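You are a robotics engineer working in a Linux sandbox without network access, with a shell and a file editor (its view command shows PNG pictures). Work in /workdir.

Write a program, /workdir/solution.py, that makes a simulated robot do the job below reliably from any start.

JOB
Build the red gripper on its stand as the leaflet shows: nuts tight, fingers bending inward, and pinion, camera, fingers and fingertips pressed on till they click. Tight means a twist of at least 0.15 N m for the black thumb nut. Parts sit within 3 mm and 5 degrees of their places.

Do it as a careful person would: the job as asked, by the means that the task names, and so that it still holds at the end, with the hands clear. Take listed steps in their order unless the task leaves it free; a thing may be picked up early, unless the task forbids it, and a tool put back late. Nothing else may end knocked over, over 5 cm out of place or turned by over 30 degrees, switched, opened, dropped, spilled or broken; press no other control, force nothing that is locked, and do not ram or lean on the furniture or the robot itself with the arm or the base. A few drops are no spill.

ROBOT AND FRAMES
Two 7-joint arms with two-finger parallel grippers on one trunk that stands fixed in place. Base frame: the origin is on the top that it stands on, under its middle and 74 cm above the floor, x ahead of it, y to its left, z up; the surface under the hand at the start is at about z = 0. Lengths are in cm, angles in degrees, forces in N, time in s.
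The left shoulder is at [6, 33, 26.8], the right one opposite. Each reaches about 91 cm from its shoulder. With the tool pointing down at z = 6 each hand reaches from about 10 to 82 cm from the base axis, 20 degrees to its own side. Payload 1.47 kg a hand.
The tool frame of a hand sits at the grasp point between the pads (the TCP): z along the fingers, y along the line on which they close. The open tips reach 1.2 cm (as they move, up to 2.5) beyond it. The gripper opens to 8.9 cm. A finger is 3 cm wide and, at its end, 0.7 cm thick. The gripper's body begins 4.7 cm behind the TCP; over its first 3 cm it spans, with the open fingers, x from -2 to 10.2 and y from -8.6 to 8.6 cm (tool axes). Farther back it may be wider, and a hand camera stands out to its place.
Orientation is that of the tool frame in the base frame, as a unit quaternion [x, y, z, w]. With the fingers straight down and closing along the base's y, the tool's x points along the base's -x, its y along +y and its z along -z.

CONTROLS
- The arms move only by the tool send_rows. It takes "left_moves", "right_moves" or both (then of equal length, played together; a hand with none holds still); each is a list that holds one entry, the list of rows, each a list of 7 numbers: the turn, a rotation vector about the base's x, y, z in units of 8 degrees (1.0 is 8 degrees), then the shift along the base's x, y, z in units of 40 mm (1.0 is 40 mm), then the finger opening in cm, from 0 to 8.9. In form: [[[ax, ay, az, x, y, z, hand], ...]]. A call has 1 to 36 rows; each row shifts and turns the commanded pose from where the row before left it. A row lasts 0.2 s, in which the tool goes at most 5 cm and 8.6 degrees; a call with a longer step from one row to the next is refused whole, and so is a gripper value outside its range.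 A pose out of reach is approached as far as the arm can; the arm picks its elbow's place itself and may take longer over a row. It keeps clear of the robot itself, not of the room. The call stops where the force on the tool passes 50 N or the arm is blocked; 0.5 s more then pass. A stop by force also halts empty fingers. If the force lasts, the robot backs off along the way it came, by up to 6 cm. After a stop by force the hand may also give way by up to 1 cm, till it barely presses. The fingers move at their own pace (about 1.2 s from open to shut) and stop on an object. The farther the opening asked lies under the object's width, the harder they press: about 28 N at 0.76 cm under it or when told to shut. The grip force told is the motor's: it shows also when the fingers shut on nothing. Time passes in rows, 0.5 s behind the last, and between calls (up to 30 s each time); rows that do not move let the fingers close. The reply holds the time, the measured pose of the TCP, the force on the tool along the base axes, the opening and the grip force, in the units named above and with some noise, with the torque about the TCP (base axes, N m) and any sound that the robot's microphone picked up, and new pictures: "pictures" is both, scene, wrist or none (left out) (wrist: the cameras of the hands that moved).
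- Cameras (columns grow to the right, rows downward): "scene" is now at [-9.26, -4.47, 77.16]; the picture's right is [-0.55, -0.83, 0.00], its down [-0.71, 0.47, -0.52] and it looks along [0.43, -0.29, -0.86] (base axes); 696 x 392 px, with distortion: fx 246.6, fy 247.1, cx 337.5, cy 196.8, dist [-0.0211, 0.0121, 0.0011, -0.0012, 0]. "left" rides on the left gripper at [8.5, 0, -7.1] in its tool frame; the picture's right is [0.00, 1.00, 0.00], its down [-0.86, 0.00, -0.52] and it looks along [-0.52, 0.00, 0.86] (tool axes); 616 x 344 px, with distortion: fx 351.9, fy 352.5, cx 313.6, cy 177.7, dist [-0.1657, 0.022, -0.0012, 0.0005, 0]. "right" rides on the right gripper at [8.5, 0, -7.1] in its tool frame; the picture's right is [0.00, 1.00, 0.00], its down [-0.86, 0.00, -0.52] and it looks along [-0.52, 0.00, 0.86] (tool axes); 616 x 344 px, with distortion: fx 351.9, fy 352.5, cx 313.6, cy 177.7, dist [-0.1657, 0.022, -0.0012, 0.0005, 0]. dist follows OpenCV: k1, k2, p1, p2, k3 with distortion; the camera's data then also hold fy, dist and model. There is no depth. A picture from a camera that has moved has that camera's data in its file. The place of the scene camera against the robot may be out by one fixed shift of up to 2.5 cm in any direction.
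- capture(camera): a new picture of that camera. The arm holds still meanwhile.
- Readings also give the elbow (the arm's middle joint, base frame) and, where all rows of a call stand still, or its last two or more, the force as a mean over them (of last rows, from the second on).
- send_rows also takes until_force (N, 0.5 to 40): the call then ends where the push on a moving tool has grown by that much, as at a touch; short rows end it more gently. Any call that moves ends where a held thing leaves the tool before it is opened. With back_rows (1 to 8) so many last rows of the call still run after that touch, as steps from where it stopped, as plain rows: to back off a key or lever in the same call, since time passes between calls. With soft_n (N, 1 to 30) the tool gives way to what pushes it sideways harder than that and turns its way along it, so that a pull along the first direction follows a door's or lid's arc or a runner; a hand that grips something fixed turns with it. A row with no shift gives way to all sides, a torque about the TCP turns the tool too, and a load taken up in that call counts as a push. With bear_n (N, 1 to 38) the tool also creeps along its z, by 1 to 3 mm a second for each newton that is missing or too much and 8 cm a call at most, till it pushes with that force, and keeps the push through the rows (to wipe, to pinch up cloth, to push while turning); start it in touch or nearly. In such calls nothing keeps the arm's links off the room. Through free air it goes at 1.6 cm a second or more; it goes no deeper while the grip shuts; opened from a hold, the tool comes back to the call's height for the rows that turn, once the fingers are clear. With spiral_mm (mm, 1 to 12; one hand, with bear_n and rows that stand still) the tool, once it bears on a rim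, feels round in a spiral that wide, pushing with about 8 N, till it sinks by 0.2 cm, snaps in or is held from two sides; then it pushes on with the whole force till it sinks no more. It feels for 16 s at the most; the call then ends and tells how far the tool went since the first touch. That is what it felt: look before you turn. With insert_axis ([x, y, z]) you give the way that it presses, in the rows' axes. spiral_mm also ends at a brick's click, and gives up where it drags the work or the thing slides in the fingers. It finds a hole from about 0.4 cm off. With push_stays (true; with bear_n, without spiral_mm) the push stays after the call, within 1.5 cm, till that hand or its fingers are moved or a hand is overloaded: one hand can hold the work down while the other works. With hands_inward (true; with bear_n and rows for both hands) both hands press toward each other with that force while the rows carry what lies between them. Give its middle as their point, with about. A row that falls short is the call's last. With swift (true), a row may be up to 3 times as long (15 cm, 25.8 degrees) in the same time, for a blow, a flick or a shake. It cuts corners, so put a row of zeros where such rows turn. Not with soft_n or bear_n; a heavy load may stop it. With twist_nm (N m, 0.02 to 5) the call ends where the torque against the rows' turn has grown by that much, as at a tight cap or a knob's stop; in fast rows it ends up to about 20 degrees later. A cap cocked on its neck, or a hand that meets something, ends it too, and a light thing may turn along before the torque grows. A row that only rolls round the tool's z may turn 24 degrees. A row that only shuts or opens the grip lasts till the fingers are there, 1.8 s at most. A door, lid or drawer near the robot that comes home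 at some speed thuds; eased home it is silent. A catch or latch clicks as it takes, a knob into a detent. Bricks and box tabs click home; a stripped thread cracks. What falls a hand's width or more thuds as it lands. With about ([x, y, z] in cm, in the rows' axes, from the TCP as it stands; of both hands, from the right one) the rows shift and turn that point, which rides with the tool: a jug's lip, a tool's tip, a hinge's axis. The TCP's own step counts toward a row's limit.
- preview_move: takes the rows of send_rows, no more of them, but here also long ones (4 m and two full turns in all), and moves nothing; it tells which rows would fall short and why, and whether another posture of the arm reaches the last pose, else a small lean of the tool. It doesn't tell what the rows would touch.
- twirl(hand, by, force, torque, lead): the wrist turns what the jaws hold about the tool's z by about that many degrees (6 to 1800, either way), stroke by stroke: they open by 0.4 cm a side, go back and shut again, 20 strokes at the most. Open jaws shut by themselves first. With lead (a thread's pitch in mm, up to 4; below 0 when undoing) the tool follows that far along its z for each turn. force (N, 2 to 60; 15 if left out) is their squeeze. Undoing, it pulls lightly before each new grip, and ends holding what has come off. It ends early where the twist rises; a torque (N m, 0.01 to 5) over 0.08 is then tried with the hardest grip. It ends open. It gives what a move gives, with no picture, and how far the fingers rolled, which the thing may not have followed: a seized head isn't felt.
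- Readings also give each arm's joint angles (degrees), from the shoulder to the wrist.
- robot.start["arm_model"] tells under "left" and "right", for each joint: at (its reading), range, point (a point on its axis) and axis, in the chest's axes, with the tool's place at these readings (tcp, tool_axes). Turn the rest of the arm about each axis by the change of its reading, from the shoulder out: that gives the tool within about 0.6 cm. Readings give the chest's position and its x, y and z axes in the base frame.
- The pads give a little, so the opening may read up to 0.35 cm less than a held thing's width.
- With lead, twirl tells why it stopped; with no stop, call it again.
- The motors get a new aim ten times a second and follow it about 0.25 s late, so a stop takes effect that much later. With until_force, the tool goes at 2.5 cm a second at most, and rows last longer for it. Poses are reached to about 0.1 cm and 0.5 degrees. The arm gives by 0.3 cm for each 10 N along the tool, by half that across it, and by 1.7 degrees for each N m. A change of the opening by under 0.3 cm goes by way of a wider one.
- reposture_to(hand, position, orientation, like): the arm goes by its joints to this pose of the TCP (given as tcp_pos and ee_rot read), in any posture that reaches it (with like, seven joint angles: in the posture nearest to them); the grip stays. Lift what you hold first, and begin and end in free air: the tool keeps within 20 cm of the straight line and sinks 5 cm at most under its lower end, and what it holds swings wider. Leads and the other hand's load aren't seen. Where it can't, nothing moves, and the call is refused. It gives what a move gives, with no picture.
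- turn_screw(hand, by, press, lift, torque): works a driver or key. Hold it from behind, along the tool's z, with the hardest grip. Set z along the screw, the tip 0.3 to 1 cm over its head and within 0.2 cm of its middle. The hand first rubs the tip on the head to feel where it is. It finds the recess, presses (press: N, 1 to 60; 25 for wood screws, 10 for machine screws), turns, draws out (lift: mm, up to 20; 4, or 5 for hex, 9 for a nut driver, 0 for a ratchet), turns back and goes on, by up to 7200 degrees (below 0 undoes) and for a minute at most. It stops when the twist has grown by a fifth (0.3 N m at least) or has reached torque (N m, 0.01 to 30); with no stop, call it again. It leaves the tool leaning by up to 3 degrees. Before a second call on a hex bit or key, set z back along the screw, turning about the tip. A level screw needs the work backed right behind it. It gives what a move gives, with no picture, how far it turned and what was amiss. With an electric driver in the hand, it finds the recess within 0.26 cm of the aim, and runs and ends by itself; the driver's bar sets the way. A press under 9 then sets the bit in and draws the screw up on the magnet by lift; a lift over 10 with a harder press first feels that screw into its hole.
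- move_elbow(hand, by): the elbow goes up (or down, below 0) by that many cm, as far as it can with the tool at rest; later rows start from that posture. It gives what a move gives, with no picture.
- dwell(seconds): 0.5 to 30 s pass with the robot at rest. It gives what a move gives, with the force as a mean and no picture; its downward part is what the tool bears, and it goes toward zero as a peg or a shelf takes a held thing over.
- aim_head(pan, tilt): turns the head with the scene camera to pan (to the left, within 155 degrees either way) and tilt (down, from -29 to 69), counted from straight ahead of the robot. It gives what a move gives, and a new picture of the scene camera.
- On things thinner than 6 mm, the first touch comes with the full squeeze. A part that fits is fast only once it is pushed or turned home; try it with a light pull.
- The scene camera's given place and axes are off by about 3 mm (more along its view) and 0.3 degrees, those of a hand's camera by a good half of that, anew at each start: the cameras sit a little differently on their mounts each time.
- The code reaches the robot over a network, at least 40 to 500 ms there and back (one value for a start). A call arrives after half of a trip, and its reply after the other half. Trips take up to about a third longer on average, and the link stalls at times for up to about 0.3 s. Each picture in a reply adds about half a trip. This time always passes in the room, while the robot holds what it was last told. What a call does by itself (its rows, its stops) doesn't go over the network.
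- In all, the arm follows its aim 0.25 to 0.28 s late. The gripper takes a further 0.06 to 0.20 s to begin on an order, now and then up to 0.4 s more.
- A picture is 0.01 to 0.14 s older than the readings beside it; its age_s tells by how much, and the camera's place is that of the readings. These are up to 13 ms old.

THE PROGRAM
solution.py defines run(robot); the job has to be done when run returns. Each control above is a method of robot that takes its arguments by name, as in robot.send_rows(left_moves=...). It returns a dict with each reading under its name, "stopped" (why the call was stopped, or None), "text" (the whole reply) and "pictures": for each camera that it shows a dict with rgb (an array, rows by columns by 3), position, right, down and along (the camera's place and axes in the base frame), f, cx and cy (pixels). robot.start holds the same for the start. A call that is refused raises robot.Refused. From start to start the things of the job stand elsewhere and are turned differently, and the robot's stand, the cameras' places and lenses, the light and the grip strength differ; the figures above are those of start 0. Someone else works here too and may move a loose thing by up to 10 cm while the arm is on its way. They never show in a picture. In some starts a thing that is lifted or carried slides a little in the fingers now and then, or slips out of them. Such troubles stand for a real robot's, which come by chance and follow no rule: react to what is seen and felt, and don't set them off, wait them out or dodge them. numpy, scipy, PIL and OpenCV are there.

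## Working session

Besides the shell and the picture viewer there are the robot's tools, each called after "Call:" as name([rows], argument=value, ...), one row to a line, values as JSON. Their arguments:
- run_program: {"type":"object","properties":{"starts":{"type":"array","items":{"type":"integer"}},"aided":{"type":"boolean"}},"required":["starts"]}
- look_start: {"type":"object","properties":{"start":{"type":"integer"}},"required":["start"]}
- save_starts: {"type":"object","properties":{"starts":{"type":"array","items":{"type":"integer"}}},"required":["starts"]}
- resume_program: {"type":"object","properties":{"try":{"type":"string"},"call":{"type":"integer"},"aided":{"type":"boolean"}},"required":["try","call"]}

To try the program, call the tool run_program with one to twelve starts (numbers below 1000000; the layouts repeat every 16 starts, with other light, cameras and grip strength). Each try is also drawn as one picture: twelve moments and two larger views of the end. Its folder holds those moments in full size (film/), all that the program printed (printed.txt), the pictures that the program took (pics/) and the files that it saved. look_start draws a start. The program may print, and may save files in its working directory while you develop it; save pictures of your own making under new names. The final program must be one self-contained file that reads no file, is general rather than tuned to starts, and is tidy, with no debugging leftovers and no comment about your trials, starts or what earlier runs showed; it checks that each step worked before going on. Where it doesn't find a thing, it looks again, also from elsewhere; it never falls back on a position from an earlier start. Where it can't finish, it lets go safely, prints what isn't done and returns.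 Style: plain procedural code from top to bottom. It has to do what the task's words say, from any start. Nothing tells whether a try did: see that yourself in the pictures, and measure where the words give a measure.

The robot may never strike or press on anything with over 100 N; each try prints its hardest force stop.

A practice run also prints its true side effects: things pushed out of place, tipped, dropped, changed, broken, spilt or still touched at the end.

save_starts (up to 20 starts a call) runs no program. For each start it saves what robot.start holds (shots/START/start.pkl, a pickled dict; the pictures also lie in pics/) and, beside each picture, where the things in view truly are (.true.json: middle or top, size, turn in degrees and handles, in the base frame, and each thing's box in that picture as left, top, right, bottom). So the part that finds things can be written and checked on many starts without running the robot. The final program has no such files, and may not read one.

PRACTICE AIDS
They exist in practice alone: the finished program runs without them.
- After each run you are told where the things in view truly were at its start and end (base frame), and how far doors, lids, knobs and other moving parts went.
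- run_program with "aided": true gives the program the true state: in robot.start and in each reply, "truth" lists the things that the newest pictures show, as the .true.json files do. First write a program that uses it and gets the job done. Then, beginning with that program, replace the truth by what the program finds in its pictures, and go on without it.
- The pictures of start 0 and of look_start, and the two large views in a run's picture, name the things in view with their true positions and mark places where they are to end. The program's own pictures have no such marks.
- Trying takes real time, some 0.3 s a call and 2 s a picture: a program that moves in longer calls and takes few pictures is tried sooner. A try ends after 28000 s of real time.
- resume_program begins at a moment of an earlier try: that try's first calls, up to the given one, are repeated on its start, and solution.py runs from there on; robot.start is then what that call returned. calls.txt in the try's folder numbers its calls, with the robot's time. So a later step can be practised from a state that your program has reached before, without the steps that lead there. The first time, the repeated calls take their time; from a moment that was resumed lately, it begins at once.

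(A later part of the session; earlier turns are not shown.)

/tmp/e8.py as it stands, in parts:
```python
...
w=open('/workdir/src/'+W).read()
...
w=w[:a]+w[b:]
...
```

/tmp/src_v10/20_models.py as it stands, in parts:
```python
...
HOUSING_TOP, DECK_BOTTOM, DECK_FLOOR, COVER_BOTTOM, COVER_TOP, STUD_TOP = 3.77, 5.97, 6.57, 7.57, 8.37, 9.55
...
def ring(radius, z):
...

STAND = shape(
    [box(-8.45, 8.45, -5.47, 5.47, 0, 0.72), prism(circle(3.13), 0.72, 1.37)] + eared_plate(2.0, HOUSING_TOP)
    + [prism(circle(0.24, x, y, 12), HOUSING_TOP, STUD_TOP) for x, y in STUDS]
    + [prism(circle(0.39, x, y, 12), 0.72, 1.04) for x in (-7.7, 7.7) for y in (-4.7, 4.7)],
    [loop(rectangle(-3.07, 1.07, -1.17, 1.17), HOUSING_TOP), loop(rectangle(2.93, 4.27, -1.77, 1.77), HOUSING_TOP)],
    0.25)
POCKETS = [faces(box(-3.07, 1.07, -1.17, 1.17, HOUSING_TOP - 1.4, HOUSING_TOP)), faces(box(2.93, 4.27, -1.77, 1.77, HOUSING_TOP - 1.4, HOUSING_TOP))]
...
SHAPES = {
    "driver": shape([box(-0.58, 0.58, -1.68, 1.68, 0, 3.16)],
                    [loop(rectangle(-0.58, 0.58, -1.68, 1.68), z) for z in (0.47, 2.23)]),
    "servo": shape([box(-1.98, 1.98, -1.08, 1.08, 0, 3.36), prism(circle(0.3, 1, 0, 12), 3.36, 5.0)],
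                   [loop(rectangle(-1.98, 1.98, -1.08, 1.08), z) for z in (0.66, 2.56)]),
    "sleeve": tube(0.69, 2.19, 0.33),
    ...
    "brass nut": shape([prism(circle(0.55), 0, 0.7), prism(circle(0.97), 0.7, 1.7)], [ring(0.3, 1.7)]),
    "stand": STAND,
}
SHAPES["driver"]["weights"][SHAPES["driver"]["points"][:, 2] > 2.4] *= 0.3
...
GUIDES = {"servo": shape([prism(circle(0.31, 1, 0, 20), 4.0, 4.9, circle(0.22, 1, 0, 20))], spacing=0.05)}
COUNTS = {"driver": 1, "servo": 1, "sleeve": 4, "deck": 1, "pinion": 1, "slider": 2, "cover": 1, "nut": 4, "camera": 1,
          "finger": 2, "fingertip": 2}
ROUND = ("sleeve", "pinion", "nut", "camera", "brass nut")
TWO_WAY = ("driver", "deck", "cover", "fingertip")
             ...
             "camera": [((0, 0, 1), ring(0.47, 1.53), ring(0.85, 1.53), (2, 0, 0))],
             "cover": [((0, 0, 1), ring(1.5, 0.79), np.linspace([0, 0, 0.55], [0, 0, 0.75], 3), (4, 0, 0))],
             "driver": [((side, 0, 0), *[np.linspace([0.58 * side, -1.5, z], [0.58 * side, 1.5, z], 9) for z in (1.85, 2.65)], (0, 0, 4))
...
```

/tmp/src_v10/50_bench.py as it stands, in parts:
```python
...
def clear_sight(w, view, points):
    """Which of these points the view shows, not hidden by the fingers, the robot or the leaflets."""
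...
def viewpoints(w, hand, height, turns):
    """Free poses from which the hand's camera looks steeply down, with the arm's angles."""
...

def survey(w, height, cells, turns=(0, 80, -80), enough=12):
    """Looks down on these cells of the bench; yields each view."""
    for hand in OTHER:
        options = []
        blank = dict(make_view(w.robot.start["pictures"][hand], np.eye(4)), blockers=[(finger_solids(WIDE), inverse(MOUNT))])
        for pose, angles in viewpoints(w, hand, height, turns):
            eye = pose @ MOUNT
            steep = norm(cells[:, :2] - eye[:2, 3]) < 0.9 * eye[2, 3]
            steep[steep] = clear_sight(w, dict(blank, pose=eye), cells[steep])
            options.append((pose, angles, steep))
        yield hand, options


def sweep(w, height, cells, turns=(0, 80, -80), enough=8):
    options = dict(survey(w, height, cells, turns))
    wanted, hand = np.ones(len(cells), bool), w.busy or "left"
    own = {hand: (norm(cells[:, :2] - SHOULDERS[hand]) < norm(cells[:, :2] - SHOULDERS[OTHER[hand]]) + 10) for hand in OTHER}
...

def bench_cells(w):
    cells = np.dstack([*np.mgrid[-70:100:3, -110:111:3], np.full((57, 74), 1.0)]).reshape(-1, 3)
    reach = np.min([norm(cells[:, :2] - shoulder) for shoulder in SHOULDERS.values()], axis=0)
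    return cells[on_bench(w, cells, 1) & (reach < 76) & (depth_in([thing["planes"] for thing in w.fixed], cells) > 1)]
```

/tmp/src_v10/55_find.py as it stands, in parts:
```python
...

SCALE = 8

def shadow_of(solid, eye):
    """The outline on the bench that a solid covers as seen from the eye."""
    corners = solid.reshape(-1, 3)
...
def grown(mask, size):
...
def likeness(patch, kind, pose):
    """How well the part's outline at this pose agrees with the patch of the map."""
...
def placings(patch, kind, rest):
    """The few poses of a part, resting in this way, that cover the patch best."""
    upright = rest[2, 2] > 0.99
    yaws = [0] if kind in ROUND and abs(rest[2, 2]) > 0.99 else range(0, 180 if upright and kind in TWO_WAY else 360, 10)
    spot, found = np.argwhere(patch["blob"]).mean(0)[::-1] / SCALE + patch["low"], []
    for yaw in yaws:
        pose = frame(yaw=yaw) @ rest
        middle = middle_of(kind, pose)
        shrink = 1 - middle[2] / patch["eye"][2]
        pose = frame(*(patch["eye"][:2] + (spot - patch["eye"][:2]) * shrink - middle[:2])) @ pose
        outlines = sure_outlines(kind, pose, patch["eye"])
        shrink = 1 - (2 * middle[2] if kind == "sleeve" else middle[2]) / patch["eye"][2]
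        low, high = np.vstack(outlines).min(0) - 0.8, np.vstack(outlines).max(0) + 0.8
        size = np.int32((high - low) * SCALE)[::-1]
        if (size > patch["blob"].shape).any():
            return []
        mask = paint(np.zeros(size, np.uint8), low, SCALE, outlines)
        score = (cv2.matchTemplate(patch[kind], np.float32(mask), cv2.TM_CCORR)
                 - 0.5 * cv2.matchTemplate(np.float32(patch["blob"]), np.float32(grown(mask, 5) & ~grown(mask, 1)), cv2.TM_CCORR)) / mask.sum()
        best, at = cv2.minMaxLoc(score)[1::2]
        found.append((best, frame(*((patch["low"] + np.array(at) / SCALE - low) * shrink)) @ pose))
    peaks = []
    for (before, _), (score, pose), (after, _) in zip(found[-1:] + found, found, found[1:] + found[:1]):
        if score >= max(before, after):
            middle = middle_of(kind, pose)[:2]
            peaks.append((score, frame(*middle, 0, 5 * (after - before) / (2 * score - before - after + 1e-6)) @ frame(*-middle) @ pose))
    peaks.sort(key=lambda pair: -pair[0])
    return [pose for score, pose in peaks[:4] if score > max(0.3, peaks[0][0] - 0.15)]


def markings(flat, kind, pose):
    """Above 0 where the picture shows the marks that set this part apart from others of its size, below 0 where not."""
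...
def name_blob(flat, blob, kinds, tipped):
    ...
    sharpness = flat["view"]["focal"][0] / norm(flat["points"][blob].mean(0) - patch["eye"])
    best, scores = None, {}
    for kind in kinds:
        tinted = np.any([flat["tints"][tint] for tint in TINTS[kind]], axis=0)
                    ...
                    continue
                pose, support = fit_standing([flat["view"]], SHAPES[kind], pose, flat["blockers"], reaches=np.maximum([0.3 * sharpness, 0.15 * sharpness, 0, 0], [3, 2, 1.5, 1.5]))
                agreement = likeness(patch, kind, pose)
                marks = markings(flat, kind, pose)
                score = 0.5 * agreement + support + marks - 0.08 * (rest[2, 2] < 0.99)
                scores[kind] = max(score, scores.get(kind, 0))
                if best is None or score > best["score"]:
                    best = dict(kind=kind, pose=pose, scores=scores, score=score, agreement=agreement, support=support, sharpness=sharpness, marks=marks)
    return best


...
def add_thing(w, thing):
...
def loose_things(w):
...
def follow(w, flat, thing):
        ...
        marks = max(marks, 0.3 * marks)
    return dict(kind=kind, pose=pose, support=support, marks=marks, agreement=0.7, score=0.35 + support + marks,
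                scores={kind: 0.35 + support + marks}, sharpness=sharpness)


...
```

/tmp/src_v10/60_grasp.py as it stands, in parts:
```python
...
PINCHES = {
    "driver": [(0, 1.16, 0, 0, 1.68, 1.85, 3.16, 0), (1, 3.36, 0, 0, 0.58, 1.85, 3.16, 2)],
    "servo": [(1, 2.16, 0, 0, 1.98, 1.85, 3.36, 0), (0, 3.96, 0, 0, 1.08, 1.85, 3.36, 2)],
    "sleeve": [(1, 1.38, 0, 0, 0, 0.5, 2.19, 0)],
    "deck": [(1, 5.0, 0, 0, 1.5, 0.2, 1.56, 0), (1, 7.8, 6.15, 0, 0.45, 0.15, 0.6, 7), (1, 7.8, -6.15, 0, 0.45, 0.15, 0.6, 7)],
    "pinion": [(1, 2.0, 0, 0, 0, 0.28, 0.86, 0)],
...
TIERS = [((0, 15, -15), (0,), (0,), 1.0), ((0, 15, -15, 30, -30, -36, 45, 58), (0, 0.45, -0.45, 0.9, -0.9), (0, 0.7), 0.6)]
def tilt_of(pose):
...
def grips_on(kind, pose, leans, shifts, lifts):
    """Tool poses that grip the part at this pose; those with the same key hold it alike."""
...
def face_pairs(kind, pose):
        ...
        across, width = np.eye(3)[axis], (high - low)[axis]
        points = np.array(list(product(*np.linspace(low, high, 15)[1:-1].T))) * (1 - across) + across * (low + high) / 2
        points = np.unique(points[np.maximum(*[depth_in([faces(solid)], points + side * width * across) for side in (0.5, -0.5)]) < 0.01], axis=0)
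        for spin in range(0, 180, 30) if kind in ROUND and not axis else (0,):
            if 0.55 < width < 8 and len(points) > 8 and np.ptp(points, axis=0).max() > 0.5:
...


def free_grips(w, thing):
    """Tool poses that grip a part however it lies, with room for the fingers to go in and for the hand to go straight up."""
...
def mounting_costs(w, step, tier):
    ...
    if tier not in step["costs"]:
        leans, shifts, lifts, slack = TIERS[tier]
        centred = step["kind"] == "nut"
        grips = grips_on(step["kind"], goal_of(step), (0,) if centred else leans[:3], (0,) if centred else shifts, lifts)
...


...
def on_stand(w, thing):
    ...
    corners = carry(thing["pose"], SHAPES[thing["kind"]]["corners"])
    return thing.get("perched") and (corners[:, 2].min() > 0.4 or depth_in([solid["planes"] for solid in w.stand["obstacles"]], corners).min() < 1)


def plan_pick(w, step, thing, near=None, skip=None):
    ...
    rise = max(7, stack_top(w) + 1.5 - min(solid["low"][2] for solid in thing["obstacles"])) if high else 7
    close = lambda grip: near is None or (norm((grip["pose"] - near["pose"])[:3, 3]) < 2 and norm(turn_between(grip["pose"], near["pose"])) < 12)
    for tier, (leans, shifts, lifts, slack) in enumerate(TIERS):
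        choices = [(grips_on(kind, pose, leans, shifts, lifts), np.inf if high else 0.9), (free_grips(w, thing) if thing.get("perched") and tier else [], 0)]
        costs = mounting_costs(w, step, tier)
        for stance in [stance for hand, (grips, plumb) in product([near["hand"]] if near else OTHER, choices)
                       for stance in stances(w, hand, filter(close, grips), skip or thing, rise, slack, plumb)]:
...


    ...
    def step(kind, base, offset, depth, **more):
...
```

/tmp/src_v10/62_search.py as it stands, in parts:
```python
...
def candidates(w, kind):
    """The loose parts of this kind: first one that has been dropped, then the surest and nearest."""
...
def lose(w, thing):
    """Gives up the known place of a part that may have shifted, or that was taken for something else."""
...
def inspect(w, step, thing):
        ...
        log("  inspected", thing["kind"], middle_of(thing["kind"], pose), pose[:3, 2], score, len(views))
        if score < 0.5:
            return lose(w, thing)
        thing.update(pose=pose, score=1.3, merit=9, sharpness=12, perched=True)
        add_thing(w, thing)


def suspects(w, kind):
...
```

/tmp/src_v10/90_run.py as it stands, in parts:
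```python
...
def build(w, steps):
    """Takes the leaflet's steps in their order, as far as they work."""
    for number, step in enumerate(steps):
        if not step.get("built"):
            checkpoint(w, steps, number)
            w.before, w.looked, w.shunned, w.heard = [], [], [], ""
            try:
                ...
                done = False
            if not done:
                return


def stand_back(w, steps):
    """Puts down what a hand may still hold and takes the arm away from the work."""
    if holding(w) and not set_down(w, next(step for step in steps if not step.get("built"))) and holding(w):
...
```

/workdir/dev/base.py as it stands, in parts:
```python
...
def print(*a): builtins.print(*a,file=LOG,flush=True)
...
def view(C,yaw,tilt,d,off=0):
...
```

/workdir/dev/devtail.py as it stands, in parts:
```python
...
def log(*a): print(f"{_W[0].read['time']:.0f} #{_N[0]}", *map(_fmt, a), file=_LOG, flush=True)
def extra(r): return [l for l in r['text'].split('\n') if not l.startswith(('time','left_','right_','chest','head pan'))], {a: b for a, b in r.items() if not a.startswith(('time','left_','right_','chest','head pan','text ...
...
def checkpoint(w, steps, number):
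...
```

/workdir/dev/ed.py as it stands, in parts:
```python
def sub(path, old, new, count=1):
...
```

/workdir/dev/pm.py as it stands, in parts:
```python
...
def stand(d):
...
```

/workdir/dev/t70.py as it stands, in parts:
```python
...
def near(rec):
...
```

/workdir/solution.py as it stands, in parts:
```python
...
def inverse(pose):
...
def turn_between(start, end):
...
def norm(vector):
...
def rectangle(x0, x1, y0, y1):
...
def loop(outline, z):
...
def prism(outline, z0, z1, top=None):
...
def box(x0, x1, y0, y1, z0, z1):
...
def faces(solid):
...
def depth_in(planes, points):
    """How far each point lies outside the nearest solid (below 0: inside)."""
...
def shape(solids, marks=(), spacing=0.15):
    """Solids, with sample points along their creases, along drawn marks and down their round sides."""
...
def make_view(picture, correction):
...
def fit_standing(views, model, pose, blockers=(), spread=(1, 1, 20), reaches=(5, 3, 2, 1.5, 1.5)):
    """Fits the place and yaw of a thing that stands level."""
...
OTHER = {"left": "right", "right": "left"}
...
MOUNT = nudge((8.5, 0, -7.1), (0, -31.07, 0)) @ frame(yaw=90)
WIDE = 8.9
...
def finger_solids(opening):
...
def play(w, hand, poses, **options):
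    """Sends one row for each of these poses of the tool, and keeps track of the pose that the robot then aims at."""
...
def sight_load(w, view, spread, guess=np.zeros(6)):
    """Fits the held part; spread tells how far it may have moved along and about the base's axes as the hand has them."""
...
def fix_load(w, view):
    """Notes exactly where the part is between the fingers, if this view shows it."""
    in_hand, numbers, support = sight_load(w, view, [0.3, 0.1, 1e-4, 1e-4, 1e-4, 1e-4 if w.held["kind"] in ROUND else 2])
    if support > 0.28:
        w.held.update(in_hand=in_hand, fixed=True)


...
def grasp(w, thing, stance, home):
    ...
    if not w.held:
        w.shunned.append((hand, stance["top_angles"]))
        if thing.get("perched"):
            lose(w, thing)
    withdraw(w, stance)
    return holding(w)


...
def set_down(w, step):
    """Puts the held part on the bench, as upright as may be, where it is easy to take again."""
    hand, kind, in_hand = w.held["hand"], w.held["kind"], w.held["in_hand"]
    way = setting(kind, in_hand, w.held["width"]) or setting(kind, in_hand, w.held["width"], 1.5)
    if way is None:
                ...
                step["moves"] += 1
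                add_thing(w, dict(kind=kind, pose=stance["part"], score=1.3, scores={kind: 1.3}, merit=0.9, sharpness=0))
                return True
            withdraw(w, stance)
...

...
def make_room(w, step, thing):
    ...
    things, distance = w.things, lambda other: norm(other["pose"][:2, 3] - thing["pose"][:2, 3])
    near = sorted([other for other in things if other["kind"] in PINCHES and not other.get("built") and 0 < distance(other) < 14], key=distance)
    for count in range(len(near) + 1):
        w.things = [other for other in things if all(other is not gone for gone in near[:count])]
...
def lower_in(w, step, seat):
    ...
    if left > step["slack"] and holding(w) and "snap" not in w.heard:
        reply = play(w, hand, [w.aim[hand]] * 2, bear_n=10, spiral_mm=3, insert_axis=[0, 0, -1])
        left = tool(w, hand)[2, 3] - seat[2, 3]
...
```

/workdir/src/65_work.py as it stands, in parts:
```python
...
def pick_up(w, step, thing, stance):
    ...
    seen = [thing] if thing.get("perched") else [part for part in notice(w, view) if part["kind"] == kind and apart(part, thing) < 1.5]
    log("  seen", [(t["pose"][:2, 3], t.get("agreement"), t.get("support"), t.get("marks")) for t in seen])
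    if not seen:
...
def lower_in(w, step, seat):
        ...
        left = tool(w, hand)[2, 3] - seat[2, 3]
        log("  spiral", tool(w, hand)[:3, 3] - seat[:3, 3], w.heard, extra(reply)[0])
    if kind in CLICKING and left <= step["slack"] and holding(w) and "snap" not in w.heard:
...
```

```bash
cd /workdir && cat > /tmp/e1.py <<'EOF'
exec(open('/workdir/dev/ed.py').read())
sub('20_models.py','''COUNTS = {"driver": 1, "servo": 1, "sleeve": 4, "deck": 1, "pinion": 1, "slider": 2, "cover": 1, "nut": 4, "camera": 1,
          "finger": 2, "fingertip": 2}
''','')
sub('20_models.py','''             "cover": [((0, 0, 1), ring(1.5''','''             "cover": [((0, 0, 1), ring(1.5''')
sub('50_bench.py','''def survey(w, height, cells, turns=(0, 80, -80), enough=12):
    """Looks down on these cells of the bench; yields each view."""
    for hand in OTHER:
        options = []
        blank = dict(make_view(w.robot.start["pictures"][hand], np.eye(4)), blockers=[(finger_solids(WIDE), inverse(MOUNT))])
        for pose, angles in viewpoints(w, hand, height, turns):
            eye = pose @ MOUNT
            steep = norm(cells[:, :2] - eye[:2, 3]) < 0.9 * eye[2, 3]
            steep[steep] = clear_sight(w, dict(blank, pose=eye), cells[steep])
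            options.append((pose, angles, steep))
        yield hand, options


def sweep(w, height, cells, turns=(0, 80, -80), enough=8):
    options = dict(survey(w, height, cells, turns))
''','''def outlooks(w, hand, height, cells, turns):
    """The hand's viewpoints at this height, each with those of the cells that it shows from above."""
    blank = dict(make_view(w.robot.start["pictures"][hand], np.eye(4)), blockers=[(finger_solids(WIDE), inverse(MOUNT))])
    options = []
    for pose, angles in viewpoints(w, hand, height, turns):
        eye = pose @ MOUNT
        steep = norm(cells[:, :2] - eye[:2, 3]) < 0.9 * eye[2, 3]
        steep[steep] = clear_sight(w, dict(blank, pose=eye), cells[steep])
        options.append((pose, angles, steep))
    return options


def sweep(w, height, cells, turns=(0, 80, -80), enough=8):
    """Looks down on these cells of the bench with both hands, while a view would show enough new ones; yields each view."""
    options = {hand: outlooks(w, hand, height, cells, turns) for hand in OTHER}
''')
sub('50_bench.py','''def bench_cells(w):
''','''def bench_cells(w):
    """Points 3 cm apart all over that part of the bench which the arms can reach."""
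''')
sub('60_grasp.py','''        leans, shifts, lifts, slack = TIERS[tier]
        centred''','''        leans, shifts, lifts = TIERS[tier][:3]
        centred''')
sub(W,'''    in_hand, numbers, support = sight_load(w, view, [0.3, 0.1, 1e-4, 1e-4, 1e-4, 1e-4 if w.held["kind"] in ROUND else 2])
    log("  load", w.held["kind"], numbers, support)
''','''    in_hand, _, support = sight_load(w, view, [0.3, 0.1, 1e-4, 1e-4, 1e-4, 1e-4 if w.held["kind"] in ROUND else 2])
    log("  load", w.held["kind"], _, support)
''')
sub(W,'''        reply = play(w, hand, [w.aim[hand]] * 2, bear_n=10''','''        play(w, hand, [w.aim[hand]] * 2, bear_n=10''')
sub(W,'''w.heard, extra(reply)[0])''','''w.heard, extra(w.read)[0])''')
sub('90_run.py','''    for number, step in enumerate(steps):
        if not step.get("built"):
            checkpoint(w, steps, number)
''','''    for step in steps:
        if not step.get("built"):
            checkpoint(w, steps, [other is step for other in steps].index(True))
''')
sub('90_run.py','''            if not done:
                return
''','''            if not done:
                return
            wanted = [other for other in steps if other["kind"] == step["kind"] and not other.get("built")]
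            if len(candidates(w, step["kind"])) >= len(wanted):
                w.hints = [(kind, place) for kind, place in w.hints if kind != step["kind"]]
''')
sub('55_find.py','''                pose, support = fit_standing([flat["view"]], SHAPES[kind], pose, flat["blockers"], reaches=np.maximum([0.3 * sharpness, 0.15 * sharpness, 0, 0], [3, 2, 1.5, 1.5]))
                agreement = likeness(patch, kind, pose)
                marks = markings(flat, kind, pose)
                score = 0.5 * agreement + support + marks - 0.08 * (rest[2, 2] < 0.99)
''','''                pose, support = fit_standing([flat["view"]], SHAPES[kind], pose, flat["blockers"], reaches=reaches)
                score = 0.5 * likeness(patch, kind, pose) + support + markings(flat, kind, pose) - 0.08 * (rest[2, 2] < 0.99)
''')
sub('55_find.py','''    best, scores = None, {}
''','''    best, scores, reaches = None, {}, (max(0.3 * sharpness, 3), max(0.15 * sharpness, 2), 1.5, 1.5)
''')
sub('55_find.py','''score=score, agreement=agreement, support=support, sharpness=sharpness, marks=marks)''','''score=score, support=support, sharpness=sharpness)''')
sub('55_find.py','''    return dict(kind=kind, pose=pose, support=support, marks=marks, agreement=0.7, score=0.35 + support + marks,
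                scores={kind: 0.35 + support + marks}, sharpness=sharpness)''','''    score = 0.35 + support + marks
    return dict(kind=kind, pose=pose, support=support, score=score, scores={kind: score}, sharpness=sharpness)''')
sub('55_find.py','''        score = (cv2.matchTemplate(patch[kind], np.float32(mask), cv2.TM_CCORR)
                 - 0.5 * cv2.matchTemplate(np.float32(patch["blob"]), np.float32(grown(mask, 5) & ~grown(mask, 1)), cv2.TM_CCORR)) / mask.sum()
''','''        fringe = np.float32(grown(mask, 5) & ~grown(mask, 1))
        score = (cv2.matchTemplate(patch[kind], np.float32(mask), cv2.TM_CCORR)
                 - 0.5 * cv2.matchTemplate(np.float32(patch["blob"]), fringe, cv2.TM_CCORR)) / mask.sum()
''')
sub('55_find.py','SCALE = 8\n\ndef','SCALE = 8\n\n\ndef')
sub(W,'''(t["pose"][:2, 3], t.get("agreement"), t.get("support"), t.get("marks"))''','''(t["pose"][:2, 3], t.get("score"), t.get("support"))''')
sub('20_models.py','''    "stand": STAND,
}''','''    "stand": STAND,
}''')
sub('60_grasp.py','''    close = lambda grip: near is None or (norm((grip["pose"] - near["pose"])[:3, 3]) < 2 and norm(turn_between(grip["pose"], near["pose"])) < 12)
''','''    close = lambda grip: near is None or (norm((grip["pose"] - near["pose"])[:3, 3]) < 2
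                                          and norm(turn_between(grip["pose"], near["pose"])) < 12)
''')
sub('60_grasp.py','''        choices = [(grips_on(kind, pose, leans, shifts, lifts), np.inf if high else 0.9), (free_grips(w, thing) if thing.get("perched") and tier else [], 0)]
''','''        choices = [(grips_on(kind, pose, leans, shifts, lifts), np.inf if high else 0.9),
                   (free_grips(w, thing) if thing.get("perched") and tier else [], 0)]
''')
sub('60_grasp.py','''    return thing.get("perched") and (corners[:, 2].min() > 0.4 or depth_in([solid["planes"] for solid in w.stand["obstacles"]], corners).min() < 1)
''','''    gap = depth_in([solid["planes"] for solid in w.stand["obstacles"]], corners).min()
    return thing.get("perched") and (corners[:, 2].min() > 0.4 or gap < 1)
''')
sub('60_grasp.py','''            points = np.array(list(product''','''            points = np.array(list(product''') if 0 else None
sub('60_grasp.py','''        points = np.unique(points[np.maximum(*[depth_in([faces(solid)], points + side * width * across) for side in (0.5, -0.5)]) < 0.01], axis=0)
''','''        outside = np.maximum(*[depth_in([faces(solid)], points + side * width * across) for side in (0.5, -0.5)])
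        points = np.unique(points[outside < 0.01], axis=0)
''')
sub(W,'''    near = sorted([other for other in things if other["kind"] in PINCHES and not other.get("built") and 0 < distance(other) < 14], key=distance)
''','''    near = sorted([other for other in loose_things(w) if other["kind"] in PINCHES and 0 < distance(other) < 14], key=distance)
''')
sub(W,'''                add_thing(w, dict(kind=kind, pose=stance["part"], score=1.3, scores={kind: 1.3}, merit=0.9, sharpness=0))
''','''                part = add_thing(w, dict(kind=kind, pose=stance["part"], score=1.3, scores={kind: 1.3}, merit=0.9, sharpness=0))
                if way[2] > tilt_of(rest) + 5:
                    w.dropped.add(kind)
                    lose(w, part)
''')
sub(W,'''    """Puts the held part on the bench, as upright as may be, where it is easy to take again."""''','''    """Puts the held part on the bench, as upright as may be, where it is easy to take again.

    A part that has to tip as it is let go is looked for afresh."""''')
sub(W,'''        w.shunned.append((hand, stance["top_angles"]))
        return lose(w, thing)
''','''        w.shunned.append((hand, stance["top_angles"]))
        lose(w, thing)
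        return None
''')
sub('62_search.py','''        if score < 0.5:
            return lose(w, thing)
        thing.update(pose=pose, score=1.3, merit=9, sharpness=12, perched=True)
        add_thing(w, thing)
''','''        if score < 0.5:
            lose(w, thing)
        else:
            thing.update(pose=pose, score=1.3, merit=9, sharpness=12, perched=True)
            add_thing(w, thing)
''')
EOF
python3 /tmp/e1.py && python3 dev/build.py final && python3 dev/lint.py && sed -n 165p solution.py && grep -n "tipped" solution.py
```

```text
keys never read []
long lines [(165, 149)]
2582 lines
POCKETS = [faces(box(-3.07, 1.07, -1.17, 1.17, HOUSING_TOP - 1.4, HOUSING_TOP)), faces(box(2.93, 4.27, -1.77, 1.77, HOUSING_TOP - 1.4, HOUSING_TOP))]
1135:def name_blob(flat, blob, kinds, tipped):
1151:        for rest in RESTS[kind] if kind in tipped else RESTS[kind][:1]:
1169:def parts_in(flat, tipped=()):
1176:            part = name_blob(flat, blob, TINTS, tipped) if blob.sum() > 0.7 * SCALE ** 2 else None
1289:    found += parts_in(flat, w.tipped)
1485:                tipped = edge @ nudge(turn=tip * np.cross([0, 0, 1], way)) @ inverse(edge)
1486:                pose = raised(tipped, -carry(tipped, corners)[:, 2].min()) @ rest
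1516:    otherwise the part has to be set down elsewhere first, and more upright if it has tipped over."""
1889:    w.tipped.add(kind)
2512:                        before=[], hints=[], looked=[], refuted=[], shunned=[], tipped=set(), dropped=set(), missing=[])
```

```bash
cd /workdir && cat > /tmp/e2.py <<'EOF'
exec(open('/workdir/dev/ed.py').read())
sub('20_models.py','''POCKETS = [faces(box(-3.07, 1.07, -1.17, 1.17, HOUSING_TOP - 1.4, HOUSING_TOP)), faces(box(2.93, 4.27, -1.77, 1.77, HOUSING_TOP - 1.4, HOUSING_TOP))]
''','''POCKETS = [faces(prism(outline, HOUSING_TOP - 1.4, HOUSING_TOP)) for outline in POCKET_RIMS]
''')
sub('20_models.py','''    [loop(rectangle(-3.07, 1.07, -1.17, 1.17), HOUSING_TOP), loop(rectangle(2.93, 4.27, -1.77, 1.77), HOUSING_TOP)],
    0.25)''','''    [loop(outline, HOUSING_TOP) for outline in POCKET_RIMS], 0.25)''')
sub('20_models.py','''STAND = shape(''','''POCKET_RIMS = [rectangle(-3.07, 1.07, -1.17, 1.17), rectangle(2.93, 4.27, -1.77, 1.77)]
STAND = shape(''')
EOF
python3 /tmp/e2.py && python3 dev/build.py dev && python3 -c "
import os; os.chdir('/tmp'); exec(open('/workdir/solution.py').read()); print('ok', len(POCKETS))"
```

```text
ok 2
```

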